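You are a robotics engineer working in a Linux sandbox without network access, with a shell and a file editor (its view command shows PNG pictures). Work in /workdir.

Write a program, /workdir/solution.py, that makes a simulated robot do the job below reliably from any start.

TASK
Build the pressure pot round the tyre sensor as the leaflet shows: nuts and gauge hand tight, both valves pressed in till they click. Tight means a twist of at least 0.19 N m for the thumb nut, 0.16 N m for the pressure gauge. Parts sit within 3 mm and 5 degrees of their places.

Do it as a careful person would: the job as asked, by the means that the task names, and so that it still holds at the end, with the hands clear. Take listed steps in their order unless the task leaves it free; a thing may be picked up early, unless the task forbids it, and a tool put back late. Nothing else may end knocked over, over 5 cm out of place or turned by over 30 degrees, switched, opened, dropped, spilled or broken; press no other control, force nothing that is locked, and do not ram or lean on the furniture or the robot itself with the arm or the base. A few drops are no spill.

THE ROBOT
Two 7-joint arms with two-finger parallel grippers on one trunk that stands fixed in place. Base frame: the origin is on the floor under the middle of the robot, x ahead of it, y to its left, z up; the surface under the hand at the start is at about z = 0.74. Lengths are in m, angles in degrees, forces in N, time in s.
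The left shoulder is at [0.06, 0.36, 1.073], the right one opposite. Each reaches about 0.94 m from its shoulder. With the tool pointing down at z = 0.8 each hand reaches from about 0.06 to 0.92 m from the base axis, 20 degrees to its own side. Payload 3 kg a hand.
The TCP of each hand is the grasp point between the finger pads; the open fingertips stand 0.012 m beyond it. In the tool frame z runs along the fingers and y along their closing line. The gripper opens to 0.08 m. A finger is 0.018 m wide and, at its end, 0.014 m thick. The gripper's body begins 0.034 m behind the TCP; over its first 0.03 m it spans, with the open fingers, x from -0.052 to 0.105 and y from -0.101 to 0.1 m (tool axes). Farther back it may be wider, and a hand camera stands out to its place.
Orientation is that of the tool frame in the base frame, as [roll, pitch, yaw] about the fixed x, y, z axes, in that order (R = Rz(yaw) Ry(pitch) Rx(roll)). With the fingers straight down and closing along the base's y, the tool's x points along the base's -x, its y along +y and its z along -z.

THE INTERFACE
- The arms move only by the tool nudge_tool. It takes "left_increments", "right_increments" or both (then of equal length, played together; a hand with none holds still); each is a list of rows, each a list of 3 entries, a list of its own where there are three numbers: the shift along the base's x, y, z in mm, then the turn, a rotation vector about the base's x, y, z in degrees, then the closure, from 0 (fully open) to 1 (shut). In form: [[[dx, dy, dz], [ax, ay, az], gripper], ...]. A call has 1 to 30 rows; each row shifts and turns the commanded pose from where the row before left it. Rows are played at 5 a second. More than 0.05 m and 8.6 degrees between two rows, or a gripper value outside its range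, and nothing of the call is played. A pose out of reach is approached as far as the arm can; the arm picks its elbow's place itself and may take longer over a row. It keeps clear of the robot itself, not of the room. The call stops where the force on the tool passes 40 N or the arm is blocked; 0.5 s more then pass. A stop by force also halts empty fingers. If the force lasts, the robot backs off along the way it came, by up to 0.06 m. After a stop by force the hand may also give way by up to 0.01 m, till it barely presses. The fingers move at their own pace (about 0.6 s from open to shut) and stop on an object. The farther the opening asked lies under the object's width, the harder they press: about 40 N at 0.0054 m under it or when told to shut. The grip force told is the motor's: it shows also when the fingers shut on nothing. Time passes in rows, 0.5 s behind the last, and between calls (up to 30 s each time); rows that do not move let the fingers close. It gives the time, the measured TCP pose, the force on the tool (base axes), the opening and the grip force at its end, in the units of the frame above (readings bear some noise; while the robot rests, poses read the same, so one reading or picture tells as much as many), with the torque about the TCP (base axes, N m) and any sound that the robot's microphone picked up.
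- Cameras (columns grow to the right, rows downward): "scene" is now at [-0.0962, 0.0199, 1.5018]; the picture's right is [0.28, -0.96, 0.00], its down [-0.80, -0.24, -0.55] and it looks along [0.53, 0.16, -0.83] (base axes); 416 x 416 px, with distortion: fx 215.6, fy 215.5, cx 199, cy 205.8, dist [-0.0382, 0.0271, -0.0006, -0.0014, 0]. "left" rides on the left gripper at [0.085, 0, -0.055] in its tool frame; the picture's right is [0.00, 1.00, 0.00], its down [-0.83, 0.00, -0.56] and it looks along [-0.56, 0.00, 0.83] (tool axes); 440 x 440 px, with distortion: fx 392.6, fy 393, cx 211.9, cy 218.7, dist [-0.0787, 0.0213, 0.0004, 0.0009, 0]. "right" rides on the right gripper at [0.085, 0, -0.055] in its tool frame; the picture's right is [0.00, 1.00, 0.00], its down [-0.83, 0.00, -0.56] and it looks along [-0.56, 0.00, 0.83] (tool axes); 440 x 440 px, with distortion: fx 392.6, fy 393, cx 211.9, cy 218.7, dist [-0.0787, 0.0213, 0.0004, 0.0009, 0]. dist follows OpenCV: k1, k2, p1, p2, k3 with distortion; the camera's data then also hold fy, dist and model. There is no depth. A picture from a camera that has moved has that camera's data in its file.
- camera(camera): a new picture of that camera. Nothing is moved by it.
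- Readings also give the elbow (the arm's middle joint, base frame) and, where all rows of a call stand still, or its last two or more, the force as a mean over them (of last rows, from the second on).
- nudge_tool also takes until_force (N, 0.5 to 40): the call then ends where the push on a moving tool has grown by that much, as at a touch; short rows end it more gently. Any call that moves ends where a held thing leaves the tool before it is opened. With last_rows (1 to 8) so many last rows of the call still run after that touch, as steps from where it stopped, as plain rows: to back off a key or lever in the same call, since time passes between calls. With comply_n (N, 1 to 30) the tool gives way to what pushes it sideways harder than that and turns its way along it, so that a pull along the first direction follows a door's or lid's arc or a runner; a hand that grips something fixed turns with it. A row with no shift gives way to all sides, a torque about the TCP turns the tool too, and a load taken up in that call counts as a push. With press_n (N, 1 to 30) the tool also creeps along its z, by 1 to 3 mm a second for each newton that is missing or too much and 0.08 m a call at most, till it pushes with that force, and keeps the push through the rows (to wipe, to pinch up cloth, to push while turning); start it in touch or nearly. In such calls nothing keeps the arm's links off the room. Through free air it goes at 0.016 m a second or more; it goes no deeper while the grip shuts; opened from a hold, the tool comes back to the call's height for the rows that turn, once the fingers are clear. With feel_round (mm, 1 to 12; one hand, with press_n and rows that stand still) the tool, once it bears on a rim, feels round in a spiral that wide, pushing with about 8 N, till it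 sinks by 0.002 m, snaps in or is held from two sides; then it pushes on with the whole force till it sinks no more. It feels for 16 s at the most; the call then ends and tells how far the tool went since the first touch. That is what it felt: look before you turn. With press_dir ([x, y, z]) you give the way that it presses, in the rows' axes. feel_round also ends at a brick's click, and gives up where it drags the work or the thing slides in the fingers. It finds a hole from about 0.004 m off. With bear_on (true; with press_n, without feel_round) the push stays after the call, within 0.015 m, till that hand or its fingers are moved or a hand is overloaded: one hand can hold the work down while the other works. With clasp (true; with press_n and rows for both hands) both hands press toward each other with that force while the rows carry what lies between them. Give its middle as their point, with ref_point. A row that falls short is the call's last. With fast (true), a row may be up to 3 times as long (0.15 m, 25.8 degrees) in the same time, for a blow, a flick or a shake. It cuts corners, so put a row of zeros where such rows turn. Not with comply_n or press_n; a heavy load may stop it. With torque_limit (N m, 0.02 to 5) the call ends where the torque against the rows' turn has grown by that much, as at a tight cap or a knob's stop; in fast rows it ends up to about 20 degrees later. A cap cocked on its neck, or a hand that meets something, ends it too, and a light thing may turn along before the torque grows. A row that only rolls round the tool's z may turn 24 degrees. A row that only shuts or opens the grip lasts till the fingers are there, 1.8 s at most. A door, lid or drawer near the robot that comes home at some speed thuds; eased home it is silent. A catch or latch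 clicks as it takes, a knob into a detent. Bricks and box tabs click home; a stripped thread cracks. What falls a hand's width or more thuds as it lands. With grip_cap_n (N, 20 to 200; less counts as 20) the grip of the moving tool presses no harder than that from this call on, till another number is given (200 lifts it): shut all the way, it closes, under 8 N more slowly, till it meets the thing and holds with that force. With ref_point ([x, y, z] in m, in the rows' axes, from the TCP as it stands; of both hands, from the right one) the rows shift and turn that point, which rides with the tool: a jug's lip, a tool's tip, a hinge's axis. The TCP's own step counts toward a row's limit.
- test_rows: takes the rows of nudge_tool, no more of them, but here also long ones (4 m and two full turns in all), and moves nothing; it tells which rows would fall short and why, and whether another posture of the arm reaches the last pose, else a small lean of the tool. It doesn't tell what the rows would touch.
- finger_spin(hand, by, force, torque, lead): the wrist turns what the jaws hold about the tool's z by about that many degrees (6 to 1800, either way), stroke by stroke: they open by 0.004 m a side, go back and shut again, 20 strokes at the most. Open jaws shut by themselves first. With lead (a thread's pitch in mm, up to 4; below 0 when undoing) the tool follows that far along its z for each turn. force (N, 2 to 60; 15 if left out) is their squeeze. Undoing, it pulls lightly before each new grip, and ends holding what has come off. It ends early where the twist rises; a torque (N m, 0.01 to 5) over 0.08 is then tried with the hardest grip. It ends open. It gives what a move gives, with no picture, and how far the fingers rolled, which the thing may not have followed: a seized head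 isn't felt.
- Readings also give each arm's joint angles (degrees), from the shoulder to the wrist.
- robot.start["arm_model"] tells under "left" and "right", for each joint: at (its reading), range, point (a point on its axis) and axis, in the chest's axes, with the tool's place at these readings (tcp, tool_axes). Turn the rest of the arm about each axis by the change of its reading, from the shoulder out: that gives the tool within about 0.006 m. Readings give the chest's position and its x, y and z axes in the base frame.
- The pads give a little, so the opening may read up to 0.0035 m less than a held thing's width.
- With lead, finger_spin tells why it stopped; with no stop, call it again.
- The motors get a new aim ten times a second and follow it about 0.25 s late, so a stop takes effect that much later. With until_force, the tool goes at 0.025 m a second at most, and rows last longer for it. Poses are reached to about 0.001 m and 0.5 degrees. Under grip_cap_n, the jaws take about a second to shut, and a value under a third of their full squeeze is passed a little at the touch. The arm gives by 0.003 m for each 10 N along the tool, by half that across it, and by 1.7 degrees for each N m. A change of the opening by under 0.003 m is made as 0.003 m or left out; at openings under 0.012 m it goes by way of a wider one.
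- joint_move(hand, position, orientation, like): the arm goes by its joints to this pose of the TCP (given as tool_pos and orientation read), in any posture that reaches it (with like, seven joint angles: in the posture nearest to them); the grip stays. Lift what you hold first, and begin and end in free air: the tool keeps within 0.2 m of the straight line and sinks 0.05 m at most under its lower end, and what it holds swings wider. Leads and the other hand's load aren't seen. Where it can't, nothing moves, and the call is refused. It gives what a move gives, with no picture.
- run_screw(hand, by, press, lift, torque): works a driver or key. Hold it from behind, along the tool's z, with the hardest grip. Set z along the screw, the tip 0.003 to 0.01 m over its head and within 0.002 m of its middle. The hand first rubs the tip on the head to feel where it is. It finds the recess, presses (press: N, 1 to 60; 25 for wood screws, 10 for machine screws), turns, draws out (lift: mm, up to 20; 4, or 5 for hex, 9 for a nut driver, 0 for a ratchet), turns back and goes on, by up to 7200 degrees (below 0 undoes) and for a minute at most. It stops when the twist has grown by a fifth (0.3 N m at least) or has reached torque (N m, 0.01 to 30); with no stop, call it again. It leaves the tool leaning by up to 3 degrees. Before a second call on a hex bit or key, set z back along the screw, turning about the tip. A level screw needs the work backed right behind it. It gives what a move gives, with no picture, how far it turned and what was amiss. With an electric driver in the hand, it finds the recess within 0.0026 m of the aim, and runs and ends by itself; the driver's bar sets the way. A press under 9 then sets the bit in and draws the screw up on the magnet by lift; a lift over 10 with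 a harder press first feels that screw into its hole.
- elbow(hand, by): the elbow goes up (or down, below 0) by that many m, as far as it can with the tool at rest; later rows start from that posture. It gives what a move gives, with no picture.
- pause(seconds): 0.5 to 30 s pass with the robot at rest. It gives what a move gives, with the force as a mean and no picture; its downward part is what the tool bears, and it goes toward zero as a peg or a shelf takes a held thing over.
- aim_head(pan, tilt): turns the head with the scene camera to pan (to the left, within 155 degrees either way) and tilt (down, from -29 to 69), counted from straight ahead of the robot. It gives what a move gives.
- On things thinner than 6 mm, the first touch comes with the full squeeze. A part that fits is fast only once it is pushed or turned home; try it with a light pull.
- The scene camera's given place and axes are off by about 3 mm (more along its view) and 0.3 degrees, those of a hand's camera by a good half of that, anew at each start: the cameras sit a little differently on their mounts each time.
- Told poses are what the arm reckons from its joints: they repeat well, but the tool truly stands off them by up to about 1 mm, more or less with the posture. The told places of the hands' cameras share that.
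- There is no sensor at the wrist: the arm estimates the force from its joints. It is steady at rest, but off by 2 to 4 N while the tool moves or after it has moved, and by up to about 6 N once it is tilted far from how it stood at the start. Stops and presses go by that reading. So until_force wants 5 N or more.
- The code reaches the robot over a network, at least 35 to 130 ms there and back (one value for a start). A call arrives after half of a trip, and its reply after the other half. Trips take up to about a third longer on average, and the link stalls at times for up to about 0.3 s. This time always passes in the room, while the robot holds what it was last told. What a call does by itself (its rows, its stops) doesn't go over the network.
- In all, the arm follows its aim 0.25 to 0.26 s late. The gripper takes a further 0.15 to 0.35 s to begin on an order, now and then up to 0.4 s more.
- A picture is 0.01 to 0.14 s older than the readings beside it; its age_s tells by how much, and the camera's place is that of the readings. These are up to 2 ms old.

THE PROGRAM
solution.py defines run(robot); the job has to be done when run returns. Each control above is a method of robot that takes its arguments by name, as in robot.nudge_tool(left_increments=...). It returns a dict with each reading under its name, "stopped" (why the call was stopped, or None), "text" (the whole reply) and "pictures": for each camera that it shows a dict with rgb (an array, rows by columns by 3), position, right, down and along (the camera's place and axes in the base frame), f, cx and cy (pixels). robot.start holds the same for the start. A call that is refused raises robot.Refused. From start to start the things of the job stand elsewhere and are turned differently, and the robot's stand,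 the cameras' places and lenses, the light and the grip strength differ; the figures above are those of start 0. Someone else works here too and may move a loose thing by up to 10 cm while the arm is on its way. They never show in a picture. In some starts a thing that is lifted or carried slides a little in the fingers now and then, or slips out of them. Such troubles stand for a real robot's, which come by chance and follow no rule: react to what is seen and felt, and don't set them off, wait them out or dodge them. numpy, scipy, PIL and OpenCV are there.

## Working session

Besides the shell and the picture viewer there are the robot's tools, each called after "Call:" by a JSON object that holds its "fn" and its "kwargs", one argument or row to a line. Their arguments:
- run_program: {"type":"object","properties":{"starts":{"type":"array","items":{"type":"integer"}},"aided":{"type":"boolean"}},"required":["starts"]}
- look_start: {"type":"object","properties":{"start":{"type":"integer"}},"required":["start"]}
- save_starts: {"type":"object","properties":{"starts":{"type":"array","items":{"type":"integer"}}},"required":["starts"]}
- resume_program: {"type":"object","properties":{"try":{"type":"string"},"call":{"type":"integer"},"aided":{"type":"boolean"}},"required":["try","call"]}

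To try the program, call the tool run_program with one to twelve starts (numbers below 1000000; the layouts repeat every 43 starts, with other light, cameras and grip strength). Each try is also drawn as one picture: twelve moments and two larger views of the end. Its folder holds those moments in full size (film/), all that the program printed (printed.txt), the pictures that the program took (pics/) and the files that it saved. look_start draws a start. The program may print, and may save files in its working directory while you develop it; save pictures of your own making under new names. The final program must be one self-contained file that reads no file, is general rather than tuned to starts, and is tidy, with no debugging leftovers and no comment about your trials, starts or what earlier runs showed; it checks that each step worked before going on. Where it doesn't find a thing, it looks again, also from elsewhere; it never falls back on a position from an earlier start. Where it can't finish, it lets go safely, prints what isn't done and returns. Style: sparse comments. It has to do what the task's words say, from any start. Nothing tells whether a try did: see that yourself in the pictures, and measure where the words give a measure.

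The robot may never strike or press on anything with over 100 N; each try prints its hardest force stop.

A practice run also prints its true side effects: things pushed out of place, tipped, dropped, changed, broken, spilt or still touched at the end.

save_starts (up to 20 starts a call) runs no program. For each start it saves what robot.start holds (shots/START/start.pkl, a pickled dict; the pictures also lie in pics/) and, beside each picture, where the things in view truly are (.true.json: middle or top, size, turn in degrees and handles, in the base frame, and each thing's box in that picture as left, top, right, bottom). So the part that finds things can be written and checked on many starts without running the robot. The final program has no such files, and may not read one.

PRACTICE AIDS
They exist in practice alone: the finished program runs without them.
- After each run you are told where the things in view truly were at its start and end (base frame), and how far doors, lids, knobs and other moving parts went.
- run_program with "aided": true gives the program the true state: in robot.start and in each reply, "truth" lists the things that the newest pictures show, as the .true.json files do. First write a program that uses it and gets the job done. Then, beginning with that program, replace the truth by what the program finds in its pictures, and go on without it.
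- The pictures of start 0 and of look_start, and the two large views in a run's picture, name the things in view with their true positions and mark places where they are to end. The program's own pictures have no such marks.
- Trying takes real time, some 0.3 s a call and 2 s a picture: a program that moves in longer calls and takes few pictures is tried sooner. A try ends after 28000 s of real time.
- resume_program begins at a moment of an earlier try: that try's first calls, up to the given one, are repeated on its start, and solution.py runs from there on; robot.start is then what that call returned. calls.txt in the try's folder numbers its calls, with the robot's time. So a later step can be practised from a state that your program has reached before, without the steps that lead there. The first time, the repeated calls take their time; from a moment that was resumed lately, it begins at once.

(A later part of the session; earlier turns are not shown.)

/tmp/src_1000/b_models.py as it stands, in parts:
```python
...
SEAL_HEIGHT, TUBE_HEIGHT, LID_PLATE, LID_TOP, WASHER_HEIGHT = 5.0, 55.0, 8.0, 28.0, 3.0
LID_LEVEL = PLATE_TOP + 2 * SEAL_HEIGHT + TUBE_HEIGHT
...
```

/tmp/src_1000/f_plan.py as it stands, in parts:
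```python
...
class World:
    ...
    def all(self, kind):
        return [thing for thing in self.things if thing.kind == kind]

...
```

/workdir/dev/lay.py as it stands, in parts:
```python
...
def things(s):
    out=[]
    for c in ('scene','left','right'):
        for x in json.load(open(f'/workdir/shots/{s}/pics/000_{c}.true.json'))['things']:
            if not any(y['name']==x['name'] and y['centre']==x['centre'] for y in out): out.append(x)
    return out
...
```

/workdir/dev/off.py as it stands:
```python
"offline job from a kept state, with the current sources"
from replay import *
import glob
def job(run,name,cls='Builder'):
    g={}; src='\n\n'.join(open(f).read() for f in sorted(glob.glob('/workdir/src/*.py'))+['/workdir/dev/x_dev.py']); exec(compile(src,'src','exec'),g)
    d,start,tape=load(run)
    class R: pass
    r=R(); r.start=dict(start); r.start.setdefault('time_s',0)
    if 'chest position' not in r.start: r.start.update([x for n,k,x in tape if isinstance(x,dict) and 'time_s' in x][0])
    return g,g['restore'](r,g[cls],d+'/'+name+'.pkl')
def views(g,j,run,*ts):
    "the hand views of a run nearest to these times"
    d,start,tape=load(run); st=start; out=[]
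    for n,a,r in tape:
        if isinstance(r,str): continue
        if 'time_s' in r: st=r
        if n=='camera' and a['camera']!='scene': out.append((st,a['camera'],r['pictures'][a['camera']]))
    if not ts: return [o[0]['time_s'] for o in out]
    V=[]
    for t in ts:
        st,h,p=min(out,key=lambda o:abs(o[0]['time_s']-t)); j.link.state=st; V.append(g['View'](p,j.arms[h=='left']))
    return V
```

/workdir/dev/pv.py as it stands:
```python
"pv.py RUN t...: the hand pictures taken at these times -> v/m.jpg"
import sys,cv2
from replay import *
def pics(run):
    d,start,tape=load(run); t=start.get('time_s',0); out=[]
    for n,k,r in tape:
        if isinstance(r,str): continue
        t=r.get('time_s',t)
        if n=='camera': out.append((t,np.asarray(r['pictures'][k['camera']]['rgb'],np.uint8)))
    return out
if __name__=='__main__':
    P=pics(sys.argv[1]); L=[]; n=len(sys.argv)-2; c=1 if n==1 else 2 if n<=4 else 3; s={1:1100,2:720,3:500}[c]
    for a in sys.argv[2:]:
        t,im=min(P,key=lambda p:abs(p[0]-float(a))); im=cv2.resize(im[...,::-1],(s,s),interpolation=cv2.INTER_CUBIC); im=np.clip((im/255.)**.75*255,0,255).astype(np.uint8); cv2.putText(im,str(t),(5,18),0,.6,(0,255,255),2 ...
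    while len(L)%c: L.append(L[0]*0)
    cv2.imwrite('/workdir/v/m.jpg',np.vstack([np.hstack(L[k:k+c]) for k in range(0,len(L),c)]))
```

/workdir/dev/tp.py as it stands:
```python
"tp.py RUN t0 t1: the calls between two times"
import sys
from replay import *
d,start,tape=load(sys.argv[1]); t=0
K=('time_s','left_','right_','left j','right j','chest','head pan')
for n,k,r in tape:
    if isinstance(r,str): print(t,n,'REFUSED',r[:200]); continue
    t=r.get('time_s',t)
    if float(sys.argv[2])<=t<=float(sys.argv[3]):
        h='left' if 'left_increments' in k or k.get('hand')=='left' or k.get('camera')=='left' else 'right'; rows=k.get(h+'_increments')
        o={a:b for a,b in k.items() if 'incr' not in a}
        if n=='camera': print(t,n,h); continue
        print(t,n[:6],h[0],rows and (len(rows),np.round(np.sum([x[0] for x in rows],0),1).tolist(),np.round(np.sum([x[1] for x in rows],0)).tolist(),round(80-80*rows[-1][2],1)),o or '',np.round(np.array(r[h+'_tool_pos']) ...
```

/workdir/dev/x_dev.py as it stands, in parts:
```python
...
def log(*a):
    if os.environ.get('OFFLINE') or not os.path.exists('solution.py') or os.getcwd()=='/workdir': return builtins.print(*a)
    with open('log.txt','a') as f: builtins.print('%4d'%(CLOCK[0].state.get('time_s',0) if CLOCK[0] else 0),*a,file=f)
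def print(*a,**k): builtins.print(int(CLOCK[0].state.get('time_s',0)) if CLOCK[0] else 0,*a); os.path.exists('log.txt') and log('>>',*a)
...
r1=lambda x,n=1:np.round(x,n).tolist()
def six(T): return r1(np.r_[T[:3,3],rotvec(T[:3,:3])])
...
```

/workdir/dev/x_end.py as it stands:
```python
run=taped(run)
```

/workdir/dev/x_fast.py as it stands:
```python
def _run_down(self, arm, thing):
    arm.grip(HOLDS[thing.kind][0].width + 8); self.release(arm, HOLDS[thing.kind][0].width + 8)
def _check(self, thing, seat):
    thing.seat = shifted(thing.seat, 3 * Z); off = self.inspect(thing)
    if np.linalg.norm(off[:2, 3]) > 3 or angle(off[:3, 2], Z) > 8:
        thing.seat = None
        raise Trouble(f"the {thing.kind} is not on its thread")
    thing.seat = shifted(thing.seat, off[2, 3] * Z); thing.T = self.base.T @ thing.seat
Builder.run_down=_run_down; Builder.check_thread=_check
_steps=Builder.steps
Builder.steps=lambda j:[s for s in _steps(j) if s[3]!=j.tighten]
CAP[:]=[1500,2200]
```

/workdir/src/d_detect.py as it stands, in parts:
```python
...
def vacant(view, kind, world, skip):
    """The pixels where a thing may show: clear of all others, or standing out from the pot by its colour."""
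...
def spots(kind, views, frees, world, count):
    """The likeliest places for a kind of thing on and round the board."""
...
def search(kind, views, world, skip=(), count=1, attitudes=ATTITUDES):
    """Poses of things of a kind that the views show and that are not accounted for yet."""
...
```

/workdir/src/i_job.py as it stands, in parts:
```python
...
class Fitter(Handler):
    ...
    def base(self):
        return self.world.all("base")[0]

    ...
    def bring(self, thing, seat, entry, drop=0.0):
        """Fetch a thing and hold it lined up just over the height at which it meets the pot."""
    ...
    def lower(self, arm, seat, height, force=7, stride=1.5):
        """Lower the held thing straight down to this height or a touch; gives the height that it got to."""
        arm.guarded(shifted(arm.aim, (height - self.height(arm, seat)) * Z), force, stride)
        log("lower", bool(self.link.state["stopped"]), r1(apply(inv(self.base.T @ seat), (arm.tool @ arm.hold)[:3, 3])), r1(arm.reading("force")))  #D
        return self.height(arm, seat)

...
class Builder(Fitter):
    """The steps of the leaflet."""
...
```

```bash
cd /workdir/dev; export PYTHONPATH=.:$PYTHONPATH; grep -A1 "measure sensor" ../runs/041_start26/log.txt | head -3; cat > /tmp/g7.py <<'E'
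from off import *
import time,re,glob
for R in ['041_start26','040_start22','040_start41','039_start38','039_start18','041_start14']:
    L=open('/workdir/runs/%s/log.txt'%R).read().split('\n'); i=[k for k,l in enumerate(L) if 'measure sensor' in l][0]; t=int(L[i].split()[0])
    g,j=job(R,'k02_step'); ts=[x for x in views(g,j,R) if x<t+1][-2:]; V=views(g,j,R,*ts); s=j.world.all('sensor')[0]; t0=time.time()
    T,c,e=g['locate'](s,V,j.world,[s]); print(R,L[i][19:],L[i+1][17:],'\n   new',round(c,2),round(e,2),g['six'](T),round(g['angle'](T[:3,2],g['Z'])),round(time.time()-t0,1))
E
OFFLINE=1 python3 /tmp/g7.py 2>&1 | grep -v "REPLAY\|^restage"; cat /workdir/dev/build.py
```

```text
 306 measure sensor 0.68 0.48 [342.3, 230.0, 749.9, 4.0, -3.5, -89.9]
 306 versus TRUE d=[-0.7, 17.9, 0.3] tilt 17/4 yaw 180.0 z 0.762
--
041_start26  0.68 0.48 [342.3, 230.0, 749.9, 4.0, -3.5, -89.9] d=[-0.7, 17.9, 0.3] tilt 17/4 yaw 180.0 z 0.762 
   new 0.72 0.68 [345.4, 230.0, 749.7, 13.9, -13.4, -89.6] 17 1.3
040_start22  0.72 0.62 [398.9, 223.6, 749.7, 17.8, -12.3, -112.1] d=[7.0, 16.7, 1.5] tilt 18/18 yaw 156.0 z 0.76 
   new 0.73 0.62 [398.9, 223.6, 749.7, 17.8, -12.3, -112.1] 18 1.3
040_start41  0.63 0.65 [487.9, 111.9, 747.7, 5.4, -14.3, -41.9] d=[-13.2, 11.9, -3.4] tilt 15/14 yaw -131.0 z 0.763 
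   new 0.63 0.65 [487.9, 111.9, 747.6, 5.5, -14.3, -41.9] 15 1.3
039_start38  0.71 0.6 [536.3, 211.6, 746.3, 2.9, -13.8, -17.5] d=[-16.7, 4.5, -5.7] tilt 18/14 yaw -107.0 z 0.764 
   new 0.72 0.77 [536.8, 211.6, 746.0, 2.8, -17.4, -18.0] 18 1.3
039_start18  0.72 0.75 [487.4, 21.8, 747.7, -8.9, -12.6, 63.4] d=[-7.8, -17.0, -2.4] tilt 14/14 yaw -26.0 z 0.762 
   new 0.72 0.75 [487.4, 21.8, 747.7, -8.9, -12.6, 63.4] 15 1.3
041_start14  0.78 0.73 [459.8, 200.6, 750.2, 0.5, 0.4, 117.1] d=[6.9, -15.4, -1.4] tilt 0/0 yaw 27.0 z 0.764 
   new 0.78 0.73 [459.8, 200.6, 750.2, 0.5, 0.4, 117.1] 1 1.3
import sys,glob
final='--final' in sys.argv; args=[a for a in sys.argv[1:] if a!='--final']
skip=[a[1:] for a in args if a.startswith('-')]
parts=[open(f).read().strip('\n') for f in sorted(glob.glob('/workdir/src/*.py')) if not any(f.split('/')[-1].startswith(k) for k in skip)]
parts+=[open('/workdir/dev/'+a).read().strip('\n') for a in args if not a.startswith('-')]
text='\n\n\n'.join(parts)+'\n'
if final: text=''.join(l for l in text.splitlines(True) if not l.rstrip().endswith('#D'))
compile(text,'solution.py','exec')
open('/workdir/solution.py','w').write(text)
```

```bash
cd /workdir/runs; for f in 03[4-9]*/log.txt 040*/log.txt; do echo "$f $(grep -c fetched $f) picks: $(grep '>>.*slipped' $f | sed 's/ >> / /; s/:.*//' | tr '\n' ';') $(grep '>>.*moved' $f | tr '\n' ';')"; done
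```

```text
037_start24/log.txt 3 picks:  
037_start3/log.txt 4 picks:  
037_start31/log.txt 2 picks:  
037_start6/log.txt 3 picks:  
038_start10/log.txt 3 picks:  
038_start13/log.txt 3 picks:  
038_start25/log.txt 3 picks:  
038_start3/log.txt 3 picks:  
038_start30/log.txt 3 picks:  
038_start31/log.txt 2 picks:  
038_start4/log.txt 3 picks:   411 >> the sensor has been moved;
038_start7/log.txt 3 picks:  
039_start18/log.txt 14 picks:  
039_start31/log.txt 17 picks:  274 filler valve; 400 sensor; 721 washer;1056 nut; 
039_start37/log.txt 4 picks:  284 safety valve; 442 filler valve; 529 filler valve; 
039_start38/log.txt 15 picks:   93 safety valve; 
040_start16/log.txt 14 picks: 1043 gauge; 
040_start22/log.txt 14 picks: 1043 gauge; 
040_start37/log.txt 10 picks:  413 sensor; 787 washer; 
040_start41/log.txt 14 picks:  475 seal; 574 lid;1130 gauge; 
```

```bash
cd /workdir/dev; for s in 16 22 41; do grep -B4 -A14 "gauge slipped" ../runs/040_start$s/log.txt | cut -c1-170; echo; done; python3 tp.py 040_start16 1028 1046 | cut -c1-250
```

```text
1034 roll [0.8, -0.2, 3.1] [0.5, 0.0, 4.3] 48.7
1035 roll [0.4, -0.6, 3.1] [-0.1, 1.0, 2.5] 48.7
1037 >> gauge: the gauge does not take to its thread
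1037 TROUBLE start_thread < screw_on < see_through
1043 >> gauge: the gauge slipped out of the fingers
1043 TROUBLE check_hold < play < follow < travel < look
1055 base 0.06 [-0.6, 0.7, 0.1, -0.0, -0.0, -0.0]
1060 measure base 0.24 0.07 [526.6, 128.2, 751.0, 0.3, 0.2, -120.4]
1152 measure base 0.44 0.42 [499.9, 149.1, 750.5, 0.1, -0.3, 44.0]
1245 measure base 0.44 0.42 [499.6, 149.1, 750.6, 0.1, -0.2, 44.0]
1256 short [-0.2, -3.4, 1.7, -0.0, 0.1, -0.2] None
1264 elbow 39.0 [0.0, -46.0, -14.0, 157.0, -10.0, 69.0, -5.0] [-6.0, -45.0, -8.0, 157.0, -6.0, 68.0, -10.0] [-1.0, -1.3, -0.1, 0.1, -0.0, 0.0]
1316 measure base 0.44 0.42 [499.8, 149.0, 750.8, 0.1, -0.2, 44.0]
1374 >> gauge: the base could not be made out
1374 TROUBLE measure < check_base < recover < see_through
1383 base 0.49 [-1.1, 1.4, -0.3, -0.1, -0.1, 2.1]
1390 measure gauge 0.16 0.11 [494.8, 154.8, 845.5, -2.4, 0.1, 0.1]
1462 elbow 28.4 [19.0, 32.0, 31.0, 90.0, 9.0, 84.0, 47.0] [29.0, 30.0, 19.0, 90.0, 15.0, 86.0, 43.0] [1.4, -0.8, 1.9, -0.0, -0.0, -0.0]
1476 >> gauge: the gauge is nowhere to be seen

1033 roll [0.0, 0.0, 3.0] [-2.7, -2.0, 5.0] 48.8
1034 roll [0.1, 0.5, 2.8] [-6.1, -4.1, 3.8] 48.8
1036 >> gauge: the gauge does not take to its thread
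1036 TROUBLE start_thread < screw_on < see_through
1043 >> gauge: the gauge slipped out of the fingers
1043 TROUBLE check_hold < play < follow < travel < look
1112 elbow 34.4 [7.0, -47.0, -20.0, 156.0, -15.0, 70.0, -1.0] [1.0, -46.0, -14.0, 157.0, -11.0, 69.0, -5.0] [-1.1, -1.5, 2.2, -0.2, 0.1, -0.1]
1131 >> gauge: the gauge is nowhere to be seen
1131 TROUBLE find_again < recover < see_through
1141 base 0.1 [-0.4, 0.8, 0.4, -0.0, -0.0, 0.1]
1146 measure base 0.36 0.45 [546.6, 142.6, 750.7, 0.2, 0.0, 36.8]
1234 >> gauge: the base is nowhere to be seen
1234 TROUBLE find_again < measure < check_base < recover < see_through
1244 base 0.1 [-0.8, 1.0, 0.0, -0.0, -0.0, 0.8]
1250 measure base 0.36 0.45 [546.7, 142.4, 750.9, 0.1, -0.1, 36.8]
1262 jump [-9.0, -59.0, -8.0, 164.0, -8.0, 75.0, -11.0] [-8.0, -59.0, -9.0, 164.0, -8.0, 75.0, -11.0] [-0.2, 0.3, 0.5, -0.2, 0.1, -0.1] 
1338 >> gauge: the base is nowhere to be seen
1338 TROUBLE find_again < measure < check_base < recover < see_through
1347 base 0.1 [-0.3, 1.2, -0.0, -0.0, 0.0, 0.4]

1120 roll [0.7, 0.5, 4.0] [-3.4, -1.2, 6.1] 48.6
1122 >> gauge: the gauge does not take to its thread
1122 TROUBLE start_thread < screw_on < see_through
1128 base 0.08 [0.0, 1.0, -0.9, 0.0, 0.0, 0.5]
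1130 >> gauge: the gauge slipped out of the fingers
1130 TROUBLE check_hold < play < follow < travel < look
1202 elbow 34.9 [2.0, -46.0, -15.0, 157.0, -12.0, 69.0, -4.0] [-5.0, -45.0, -9.0, 157.0, -7.0, 68.0, -9.0] [-0.2, 0.1, -0.2, -0.0, -0.2, -0.1]
1219 >> gauge: the gauge is nowhere to be seen
1219 TROUBLE find_again < recover < see_through
1227 base 0.1 [-1.2, -0.0, -0.4, 0.0, 0.0, 0.4]
1233 measure base 0.32 0.48 [642.7, 54.8, 751.6, -0.4, -0.3, 12.8]
1319 >> gauge: the base is nowhere to be seen
1319 TROUBLE find_again < measure < check_base < recover < see_through
1326 base 0.1 [-1.6, 0.5, -0.9, 0.0, 0.0, 0.7]
1331 short [-3.6, 0.1, -0.3, 0.3, -0.0, -0.3] None
1332 measure base 0.33 0.45 [641.6, 54.8, 750.0, 0.2, -0.2, 12.6]
1338 short [2.0, -0.5, 3.0, 0.0, -0.1, 0.6] None
1353 elbow 25.1 [2.0, 37.0, 23.0, 79.0, 0.0, 98.0, 24.0] [13.0, 35.0, 8.0, 79.0, 7.0, 98.0, 20.0] [-0.5, -0.3, 0.7, 0.2, 0.3, 0.1]
1415 >> gauge: the base is nowhere to be seen

306.9 joint_move REFUSED it found no way there; nothing moved
1028.3 nudge_ r (1, [-0.3, -0.3, -0.0], [0.0, 0.0, 0.0], 0.0)  [568.2, 142.1, 897.2] F [0.5, 1.6, 1.4] Tz 0.06 w 48.7 27.7 
1030.2 nudge_ r (7, [0.0, 0.0, -9.9], [0.0, -0.0, 0.0], 0.0) {'until_force': 7} [568.0, 141.9, 888.8] F [0.5, 0.4, 3.8] Tz 0.16 w 48.7 27.9 
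1031.6 nudge_ r (3, [0.0, 0.0, 0.0], [-0.0, -0.0, -63.0], 0.0) {'press_n': 5} [568.1, 141.7, 888.7] F [0.8, -0.9, 2.9] Tz 0.19 w 48.7 27.5 
1032.9 nudge_ r (3, [0.0, 0.0, 0.0], [-1.0, -0.0, -63.0], 0.0) {'press_n': 5} [568.1, 141.9, 888.5] F [-0.7, -1.7, 4.9] Tz 0.06 w 48.7 27.6 
1034.3 nudge_ r (3, [0.0, 0.0, 0.0], [-0.0, 0.0, -63.0], 0.0) {'press_n': 5} [568.2, 142.0, 888.4] F [0.5, 0.0, 4.3] Tz 0.05 w 48.7 28.3 
1035.6 nudge_ r (3, [0.0, 0.0, 0.0], [-1.0, 0.0, -63.0], 0.0) {'press_n': 5} [568.5, 142.1, 888.4] F [-0.1, 1.0, 2.5] Tz 0.15 w 48.7 27.2 
1037.2 nudge_ r (5, [0.0, 0.0, 6.0], [-0.0, -0.0, -0.0], 0.0) {'until_force': 6} [568.4, 142.2, 891.9] F [0.1, 1.2, -3.7] Tz -0.09 w 48.7 28.1 
1038.5 nudge_ r (4, [0.0, 0.0, 30.1], [-0.0, -0.0, -0.0], 0.0)  [568.8, 141.2, 923.3] F [0.0, 1.9, -19.4] Tz 0.03 w 48.7 27.5 
1040.4 nudge_ r (5, [33.8, -19.2, 11.0], [19.0, 27.0, 9.0], 0.0)  [602.5, 123.0, 933.1] F [1.4, 1.4, -20.5] Tz 0.07 w 48.7 27.7 
1040.4 camera right
1043.2 nudge_ r (7, [-102.2, 19.5, -10.5], [-11.0, -39.0, 28.0], 0.0)  [500.0, 142.9, 925.0] F [-0.2, 1.6, 0.8] Tz 0.03 w 24.4 0.1 stopped in row 7 (right hand): the held thing left the tool; the commanded pose is now the measured one
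1044.5 nudge_ r (1, [0.0, 0.0, 0.0], [0.0, 0.0, 0.0], 32.4)  [500.1, 142.6, 925.2] F [0.1, 1.6, 1.6] Tz 0.22 w 32.5 0.1 
1045.7 nudge_ r (3, [-1.3, -0.0, 13.9], [0.0, -0.0, -0.0], 32.4)  [498.5, 142.6, 938.9] F [0.5, 0.2, 0.4] Tz -0.19 w 32.5 0.1 
```

```bash
cd /workdir/dev; export PYTHONPATH=.:$PYTHONPATH; python3 - <<'E'
import re
s=open('x_drop.py').read()
s=re.sub(r"TIMES=.*","TIMES={'sensor':1.5,'seal':.5,'tube':1,'lid':1.5,'washer':1,'nut':0.7,'gauge':2,'safety valve':.4,'filler valve':.4}",s)
open('x_drop.py','w').write(s)
s=open('x_fast.py').read()
s=s.replace("CAP[:]","""_thread=Builder.start_thread
def _fthread(self,thing,seat):
    if thing.kind!='gauge': return _thread(self,thing,seat)
    arm,seat=self.bring(thing,seat,LID_LEVEL+LID_TOP-seat[2,3]); self.lower(arm,seat,2)
    thing.seat,thing.T,arm.held=seat,self.base.T@seat,None; self.world.things.append(thing); return arm
Builder.start_thread=_fthread
CAP[:]""")
open('x_fast.py','w').write(s)
E
python3 build.py x_dev.py x_fast.py x_drop.py x_end.py
```

```text
(no output)
```

Call:
{"fn": "run_program", "kwargs": {
  "starts": [34,5,11,17],
  "aided": true
}}

```text
start 34: the program ran to its end; ended at 1325 s after 768 calls; force stops 0; side effects: none; picture: runs/042_start34/film.png
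truly, at the start (base frame, m): pot base middle [0.607, 0.111, 0.804], turned -91.0 degrees; sealed tyre sensor middle [0.563, 0.27, 0.764], turned 104.0 degrees; rubber seal middle [0.707, 0.44, 0.761], turned -91.0 degrees; pot tube middle [0.699, 0.295, 0.778], turned -91.0 degrees; rubber seal middle [0.557, 0.442, 0.761], turned -91.0 degrees; pot lid middle [0.702, -0.08, 0.773], turned -91.0 degrees; thick washer middle [0.579, -0.093, 0.76], turned -91.0 degrees; thick washer middle [0.578, -0.148, 0.76], turned -91.0 degrees; thumb nut middle [0.46, 0.157, 0.758], turned -171.0 degrees; thumb nut middle [0.442, 0.026, 0.752], turned 78.0 degrees; pressure gauge middle [0.707, -0.22, 0.776], turned -91.0 degrees; filler valve middle [0.738, 0.071, 0.76], turned 176.0 degrees; safety valve middle [0.504, -0.272, 0.76], turned -142.0 degrees; beige parts board middle [0.617, 0.111, 0.753], turned -91.0 degrees
truly, at the end (base frame, m): pot base middle [0.607, 0.112, 0.804], turned -91.0 degrees; pot tube middle [0.617, 0.112, 0.799], turned 4.0 degrees; rubber seal middle [0.617, 0.112, 0.769], turned -129.0 degrees; pot lid middle [0.61, 0.107, 0.846], turned 134.0 degrees; thumb nut middle [0.46, 0.157, 0.758], turned -171.0 degrees; thumb nut middle [0.442, 0.026, 0.752], turned 78.0 degrees; pressure gauge middle [0.707, -0.22, 0.776], turned -91.0 degrees; filler valve middle [0.539, 0.168, 0.793], turned 126.0 degrees
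127 safety valve: dropped safety valve
429 sensor: dropped sensor
478 sensor: dropped sensor
683 tube: dropped tube
832 lid: dropped lid
882 lid: dropped lid
998 washer: dropped washer
1080 washer: dropped washer
1321 Stopped: no washer was found.
1324 Not done: washer, nut, nut, nut, gauge.

start 5: the program ran to its end; ended at 2401 s after 1266 calls; force stops 0; side effects: none; picture: runs/042_start5/film.png
truly, at the start (base frame, m): pot base middle [0.554, 0.024, 0.804], turned -90.0 degrees; sealed tyre sensor middle [0.502, 0.209, 0.764], turned -90.0 degrees; rubber seal middle [0.649, 0.354, 0.761], turned -90.0 degrees; pot tube middle [0.643, 0.185, 0.778], turned -73.0 degrees; rubber seal middle [0.499, 0.354, 0.761], turned -90.0 degrees; pot lid middle [0.65, -0.166, 0.773], turned -90.0 degrees; thick washer middle [0.527, -0.126, 0.76], turned -90.0 degrees; thick washer middle [0.527, -0.181, 0.76], turned -90.0 degrees; thick washer middle [0.527, -0.236, 0.76], turned -90.0 degrees; thumb nut middle [0.464, -0.086, 0.758], turned 40.0 degrees; thumb nut middle [0.415, 0.14, 0.758], turned -81.0 degrees; thumb nut middle [0.388, -0.194, 0.751], turned 80.0 degrees; pressure gauge middle [0.657, -0.306, 0.776], turned -90.0 degrees; filler valve middle [0.469, -0.336, 0.76], turned 102.0 degrees; safety valve middle [0.517, -0.368, 0.76], turned -46.0 degrees; beige parts board middle [0.563, 0.024, 0.753], turned -90.0 degrees
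truly, at the end (base frame, m): pot base middle [0.553, 0.024, 0.804], turned -90.0 degrees; sealed tyre sensor middle [0.577, 0.024, 0.784], turned 91.0 degrees; rubber seal middle [0.562, 0.024, 0.829], turned -116.0 degrees; pot tube middle [0.562, 0.024, 0.799], turned -162.0 degrees; rubber seal middle [0.563, 0.025, 0.769], turned 85.0 degrees; pot lid middle [0.726, -0.01, 0.766], turned -8.0 degrees; thick washer middle [0.528, -0.126, 0.76], turned -90.0 degrees; thick washer middle [0.527, -0.181, 0.76], turned -90.0 degrees; thick washer middle [0.527, -0.236, 0.76], turned -90.0 degrees; thumb nut middle [0.464, -0.086, 0.758], turned 40.0 degrees; thumb nut middle [0.415, 0.14, 0.758], turned -81.0 degrees; thumb nut middle [0.387, -0.193, 0.75], turned 73.0 degrees; pressure gauge middle [0.539, 0.024, 0.802], turned 92.0 degrees; filler valve middle [0.485, 0.079, 0.793], turned -166.0 degrees; safety valve middle [0.485, -0.031, 0.788], turned -79.0 degrees
154 safety valve: dropped safety valve
168 safety valve: the safety valve does not stand in its socket
293 safety valve: the safety valve slipped out of the fingers
338 safety valve: the safety valve slipped out of the fingers
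709 sensor: dropped sensor
729 sensor: the sensor does not sit in its place
784 sensor: the sensor does not sit in its place
904 sensor: the sensor does not go in
917 sensor: the right hand finds no way there
1039 sensor: the sensor does not sit in its place
1039 GAVE UP sensor TRUE d=[-20.4, 0.6, 7.1] tilt 169/9 yaw 89.0 z 0.784
1128 tube: dropped tube
1223 seal: dropped seal
1315 lid: dropped lid
1368 the fingers did not close on the lid
1438 the fingers did not close on the lid
1504 the fingers did not close on the lid
1552 the fingers did not close on the lid
1599 the fingers did not close on the lid
1646 the fingers did not close on the lid
1693 the fingers did not close on the lid
1762 the fingers did not close on the lid
1814 the fingers did not close on the lid
1817 lid: the lid could not be picked up
1817 GAVE UP lid TRUE d=[-0.0, 10.3, 6.4] tilt 169/0 yaw -8.0 z 0.766
1858 gauge: dropped gauge
1896 gauge: dropped gauge
2155 gauge: the gauge could not be made out
2383 gauge: the gauge could not be made out
2383 GAVE UP gauge TRUE d=[0.2, 13.7, -9.4] tilt 90/0 yaw 92.0 z 0.802
2400 The pot is built.

start 11: the program ran to its end; ended at 1926 s after 1160 calls; force stops 0; side effects: pot gauge was dropped, not set down; pot lid was dropped, not set down; picture: runs/042_start11/film.png
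truly, at the start (base frame, m): pot base middle [0.545, 0.117, 0.804], turned -88.0 degrees; sealed tyre sensor middle [0.419, 0.259, 0.764], turned -65.0 degrees; rubber seal middle [0.629, 0.45, 0.761], turned -88.0 degrees; pot tube middle [0.631, 0.286, 0.778], turned -88.0 degrees; rubber seal middle [0.479, 0.445, 0.761], turned -88.0 degrees; pot lid middle [0.649, -0.07, 0.773], turned -88.0 degrees; thick washer middle [0.525, -0.034, 0.76], turned -88.0 degrees; thick washer middle [0.527, -0.089, 0.76], turned -88.0 degrees; thick washer middle [0.529, -0.144, 0.76], turned -88.0 degrees; thumb nut middle [0.477, -0.282, 0.758], turned 39.0 degrees; thumb nut middle [0.572, -0.299, 0.752], turned 12.0 degrees; thumb nut middle [0.39, -0.246, 0.75], turned -169.0 degrees; pressure gauge middle [0.661, -0.21, 0.776], turned -88.0 degrees; filler valve middle [0.487, -0.015, 0.76], turned 76.0 degrees; safety valve middle [0.52, -0.22, 0.76], turned 46.0 degrees; beige parts board middle [0.555, 0.117, 0.753], turned -88.0 degrees
truly, at the end (base frame, m): pot base middle [0.545, 0.117, 0.804], turned -88.0 degrees; rubber seal middle [0.555, 0.118, 0.769], turned -124.0 degrees; pot tube middle [0.554, 0.118, 0.799], turned -116.0 degrees; pot lid middle [0.551, 0.111, 0.846], turned 152.0 degrees; pressure gauge middle [0.435, -0.062, 0.771], turned -47.0 degrees
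428 sensor: dropped sensor
579 tube: dropped tube
717 lid: dropped lid
882 lid: dropped lid
986 washer: dropped washer
1079 washer: dropped washer
1185 washer: dropped washer
1266 nut: dropped nut
1417 nut: dropped nut
1630 gauge: dropped gauge
1668 gauge: dropped gauge
1736 gauge: the gauge is not on its thread
1833 gauge: the left hand finds no way there
1868 gauge: the left hand finds no way there
1878 gauge: the left hand finds no way there
1885 gauge: the left hand finds no way there
1893 gauge: the left hand finds no way there
1893 GAVE UP gauge TRUE d=[-172.3, -213.1, -274.2] tilt 63/92 yaw -37.0 z 1.049
1925 The pot is built.

start 17: the program ran to its end; ended at 1040 s after 617 calls; force stops 0; side effects: none; picture: runs/042_start17/film.png
truly, at the start (base frame, m): pot base middle [0.606, 0.054, 0.804], turned -90.0 degrees; sealed tyre sensor middle [0.478, 0.214, 0.764], turned 57.0 degrees; rubber seal middle [0.702, 0.384, 0.761], turned -90.0 degrees; pot tube middle [0.701, 0.221, 0.778], turned 119.0 degrees; rubber seal middle [0.552, 0.384, 0.761], turned -90.0 degrees; pot lid middle [0.703, -0.136, 0.773], turned -90.0 degrees; thick washer middle [0.58, -0.151, 0.76], turned -90.0 degrees; thick washer middle [0.58, -0.206, 0.76], turned -90.0 degrees; thumb nut middle [0.736, -0.042, 0.758], turned 155.0 degrees; pressure gauge middle [0.709, -0.276, 0.776], turned -90.0 degrees; filler valve middle [0.408, -0.268, 0.749], turned 0.0 degrees; safety valve middle [0.48, -0.057, 0.76], turned 137.0 degrees; beige parts board middle [0.616, 0.054, 0.753], turned -90.0 degrees; pressure pot leaflet middle [0.941, 0.065, 0.873], turned -95.0 degrees
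truly, at the end (base frame, m): pot base middle [0.606, 0.054, 0.804], turned -90.0 degrees; sealed tyre sensor middle [0.628, 0.053, 0.79], turned -92.0 degrees; rubber seal middle [0.617, 0.054, 0.829], turned 63.0 degrees; pot tube middle [0.617, 0.055, 0.799], turned 41.0 degrees; rubber seal middle [0.616, 0.054, 0.769], turned -141.0 degrees; pot lid middle [0.638, 0.068, 0.861], turned -88.0 degrees; thick washer middle [0.58, -0.096, 0.76], turned -90.0 degrees; thick washer middle [0.58, -0.151, 0.76], turned -90.0 degrees; thick washer middle [0.58, -0.206, 0.76], turned -90.0 degrees; thumb nut middle [0.51, -0.355, 0.751], turned 65.0 degrees; thumb nut middle [0.736, -0.041, 0.758], turned 158.0 degrees; thumb nut middle [0.534, -0.178, 0.758], turned 92.0 degrees; pressure gauge middle [0.709, -0.276, 0.776], turned -90.0 degrees; filler valve middle [0.538, 0.11, 0.793], turned -44.0 degrees; safety valve middle [0.537, -0.001, 0.788], turned -80.0 degrees
84 safety valve: dropped safety valve
307 sensor: dropped sensor
424 seal: dropped seal
514 tube: dropped tube
610 seal: dropped seal
702 lid: dropped lid
747 lid: dropped lid
866 lid: the lid is nowhere to be seen
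973 lid: the lid is nowhere to be seen
973 GAVE UP lid TRUE d=[60.5, 5.1, -43.6] tilt 16/76 yaw -88.0 z 0.861
983 gauge: there is no room for a hand at the place of the gauge
989 gauge: there is no room for a hand at the place of the gauge
995 gauge: there is no room for a hand at the place of the gauge
1001 gauge: there is no room for a hand at the place of the gauge
1007 gauge: there is no room for a hand at the place of the gauge
1012 gauge: there is no room for a hand at the place of the gauge
1019 gauge: there is no room for a hand at the place of the gauge
1024 gauge: there is no room for a hand at the place of the gauge
1024 GAVE UP gauge TRUE d=[0.6, 0.2, -2.1] tilt 0/0 yaw -90.0 z 0.776
1039 The pot is built.
```

```bash
cd /workdir/dev; export PYTHONPATH=.:$PYTHONPATH; awk '$1+0>=975' ../runs/042_start34/log.txt | cut -c1-200; python3 - <<'E'
from off import *
g,j=job('042_start34','k00_step')
for t in j.world.things: print(t.kind,g['six'](t.T))
print(views(g,j,'042_start34')[:24])
E
```

```text
 980 measure washer 0.86 0.71 [579.2, -94.0, 758.7, 0.3, 0.5, -0.0]
 980 versus TRUE d=[0.2, -1.1, 0.2] tilt 0/0 yaw -91.0 z 0.76
 985 confirm 0.79 1.7 0.76
 995 fetched right 2.3 open 16.2 [0.0, 0.0, 7.5, 0.0, 180.0, 0.0]
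 998 DROPPED washer [586.2, -80.4, 892.9, 0.1, 0.7, 141.9]
 998 >> washer: dropped washer
 998 TROUBLE _dplay < follow < travel < bring < put_on_rods
1004 search 0 [(0.73, [604.0, -127.1, 759.0, 0.0, 0.0, 0.0])]
1004 AGAIN washer [604.0, -127.1, 759.0, 0.0, 0.0, 0.0] TRUE d=[-1.0, 1.9, 8.5] tilt 0/0 yaw 15.0 z 0.752
1009 base 0.54 [-0.1, -0.8, -0.5, 0.0, 0.1, -0.1]
1013 elbow 31.6 [20.0, 51.0, 24.0, 66.0, -15.0, 68.0, -109.0] [26.0, 50.0, 13.0, 66.0, -6.0, 68.0, -113.0] [-0.3, 0.2, -0.1, 0.2, 0.1, 0.1]
1017 measure washer 0.81 0.81 [604.6, -128.9, 750.7, -0.1, -0.5, 0.0]
1017 versus TRUE d=[-0.4, 0.1, 0.5] tilt 0/0 yaw 15.0 z 0.752
1020 confirm 0.73 0.6 0.7
1032 fetched right 7.8 open 15.8 [-0.0, 0.0, 12.6, 0.0, 180.0, 0.0]
1037 grip 0.61 [-0.2, 0.0, 0.6, 0.4, 0.4, -0.0] 15.8
1037 base 0.61 [0.4, -0.5, 0.4, -0.1, -0.0, -0.2]
1038 grip 0.55 [-0.3, -0.2, 0.4, -1.3, -0.7, 0.0] 15.8
1038 base 0.62 [-0.1, 0.0, 0.1, -0.1, 0.0, 0.0]
1045 lower False [0.2, 0.1, 2.4] [0.7, 1.2, -0.4]
1055 base 0.67 [-0.4, -0.7, -0.3, -0.1, 0.1, -0.0]
1055 inspect 0.66 [0.3, 0.2, -0.2, 2.0, -1.3, -0.0] TRUE d=[-0.6, -1.0, -0.1] tilt 0/2 yaw -115.0 z 0.841
1055 STEP 8 washer
1064 measure washer 0.69 0.7 [579.7, -38.9, 758.0, 0.4, -0.6, 0.0]
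1064 versus TRUE d=[0.7, -1.0, 0.2] tilt 0/0 yaw -91.0 z 0.76
1066 confirm 0.71 1.0 0.67
1076 fetched right 2.2 open 15.8 [0.0, 0.0, 7.5, 0.0, 180.0, 0.0]
1079 heard thud
1080 DROPPED washer [583.9, 63.2, 891.8, 0.6, 0.2, 89.0]
1080 >> washer: dropped washer
1080 TROUBLE _dplay < follow < travel < bring < put_on_rods
1086 search 0 [(0.81, [577.4, -147.5, 759.0, 0.0, 0.0, 0.0])]
1086 AGAIN washer [577.4, -147.5, 759.0, 0.0, 0.0, 0.0] TRUE d=[-0.6, 0.5, 0.5] tilt 0/0 yaw -91.0 z 0.76
1090 base 0.58 [0.8, 0.8, 0.3, 0.2, -0.1, 0.1]
1097 measure washer 0.83 0.76 [578.0, -148.4, 757.4, 0.2, -0.1, -0.0]
1097 versus TRUE d=[-0.0, -0.4, 0.2] tilt 0/0 yaw -91.0 z 0.76
1101 confirm 0.64 0.6 0.61
1112 fetched right 1.9 open 15.8 [0.0, 0.0, 7.5, 0.0, 180.0, 0.0]
1116 grip 0.65 [-0.6, 0.6, 0.6, 6.9, 0.1, -0.0] 15.8
1116 base 0.65 [-0.8, -0.0, -0.2, 0.0, 0.1, -0.2]
1117 grip 0.68 [-0.4, 0.1, 0.2, 1.0, 0.3, -0.0] 15.8
1117 base 0.65 [-0.1, 0.1, -0.3, 0.0, 0.1, -0.0]
1123 lower True [0.7, -0.2, 8.3] [1.9, 0.6, 0.7]
1132 base 0.57 [-0.0, 0.5, -0.0, -0.1, -0.0, 0.5]
1132 inspect 0.69 [-0.9, -0.2, -0.7, 0.7, 0.3, 0.0] TRUE d=[0.1, -0.4, -0.9] tilt 0/0 yaw -40.0 z 0.841
1132 STEP 9 washer
1177 elbow 25.7 [16.0, 40.0, 18.0, 86.0, -26.0, 22.0, -162.0] [26.0, 39.0, 6.0, 87.0, -9.0, 20.0, -173.0] [0.9, 2.3, 0.5, -0.1, 0.2, 0.3]
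1296 short [-1.2, -2.0, -2.7, 0.3, -0.1, -0.1] None
1321 >> Stopped: no washer was found.
1324 >> Not done: washer, nut, nut, nut, gauge.
0 REPLAY OFF right [-240.6, 167.6, 43.4, -0.0, -0.0, -0.0]
0 REPLAY OFF left [4.8, 149.0, -111.0, -0.0, 5.0, -0.1]
base [617.1, 111.8, 750.2, 0.1, 0.1, -1.0]
seal [557.0, 443.2, 758.7, 0.0, 0.0, 0.0]
seal [707.0, 441.0, 758.7, 0.0, 0.0, 0.0]
tube [700.1, 295.7, 751.0, 0.0, 0.0, 0.0]
lid [694.3, -80.2, 758.8, 0.0, 0.0, 0.0]
gauge [707.0, -220.7, 754.0, 0.0, 0.0, 0.0]
sensor [581.9, 274.6, 750.9, -0.0, -0.0, -168.0]
safety valve [505.3, -277.6, 752.5, -25.8, 0.5, 0.0]
filler valve [739.0, 77.6, 754.4, 45.5, -2.8, 0.0]
washer [578.7, -94.6, 759.0, 0.0, 0.0, 0.0]
washer [579.4, -39.7, 759.0, 0.0, 0.0, 0.0]
nut [516.6, -76.3, 758.6, -50.1, -25.0, 0.0]
nut [455.0, 157.3, 757.6, -10.2, 50.0, 0.0]
nut [451.1, 24.7, 752.4, 6.8, -88.1, 0.0]
[7.9, 9.4, 11.3, 13.2, 18.7, 20.3, 22.4, 24.1, 40.7, 42.9, 45.1, 47.7, 53.7, 60.0, 69.0, 72.3, 74.5, 77.4, 85.5, 88.1, 101.7, 104.4, 115.0, 139.2]
```

```bash
cd /workdir/dev; export PYTHONPATH=.:$PYTHONPATH; cat > /tmp/g8.py <<'E'
from off import *
g,j=job('042_start34','k00_step'); globals().update({k:v for k,v in g.items() if k not in('job','run','views')})
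V=views(g,j,'042_start34',7.9, 9.4, 11.3, 13.2, 18.7, 20.3, 22.4, 24.1)
w=j.world; w.things=[t for t in w.things if t.kind not in('washer','nut')]
for s,T in search('washer',V,w,count=6): print(r1(s,2),six(T))
print([r1(p) for p in spots('washer',V,[vacant(v,'washer',w,()) for v in V],w,9)])
E
OFFLINE=1 python3 /tmp/g8.py | grep -v REPLAY; python3 pv.py 042_start34 7.9 11.3 1086 1090 1128 1132
```

```text
24 0.81 [578.7, -94.6, 759.0, 0.0, 0.0, 0.0]
24 0.8 [579.4, -39.7, 759.0, 0.0, 0.0, 0.0]
24 0.58 [578.9, -149.2, 759.0, 0.0, 0.0, 0.0]
24 0.45 [458.7, 157.3, 759.0, 0.0, 0.0, 0.0]
24 0.44 [513.1, -70.5, 759.0, 0.0, 0.0, 0.0]
24 0.36 [440.8, 24.0, 759.0, 0.0, 0.0, 0.0]
24 [[578.9, -40.5, 761.0], [578.1, -94.5, 761.0], [512.5, -69.5, 761.0], [579.3, -148.5, 761.0], [459.9, 157.4, 761.0], [437.9, 25.7, 750.0], [469.4, 125.2, 761.0], [469.2, 111.2, 761.0]]
```

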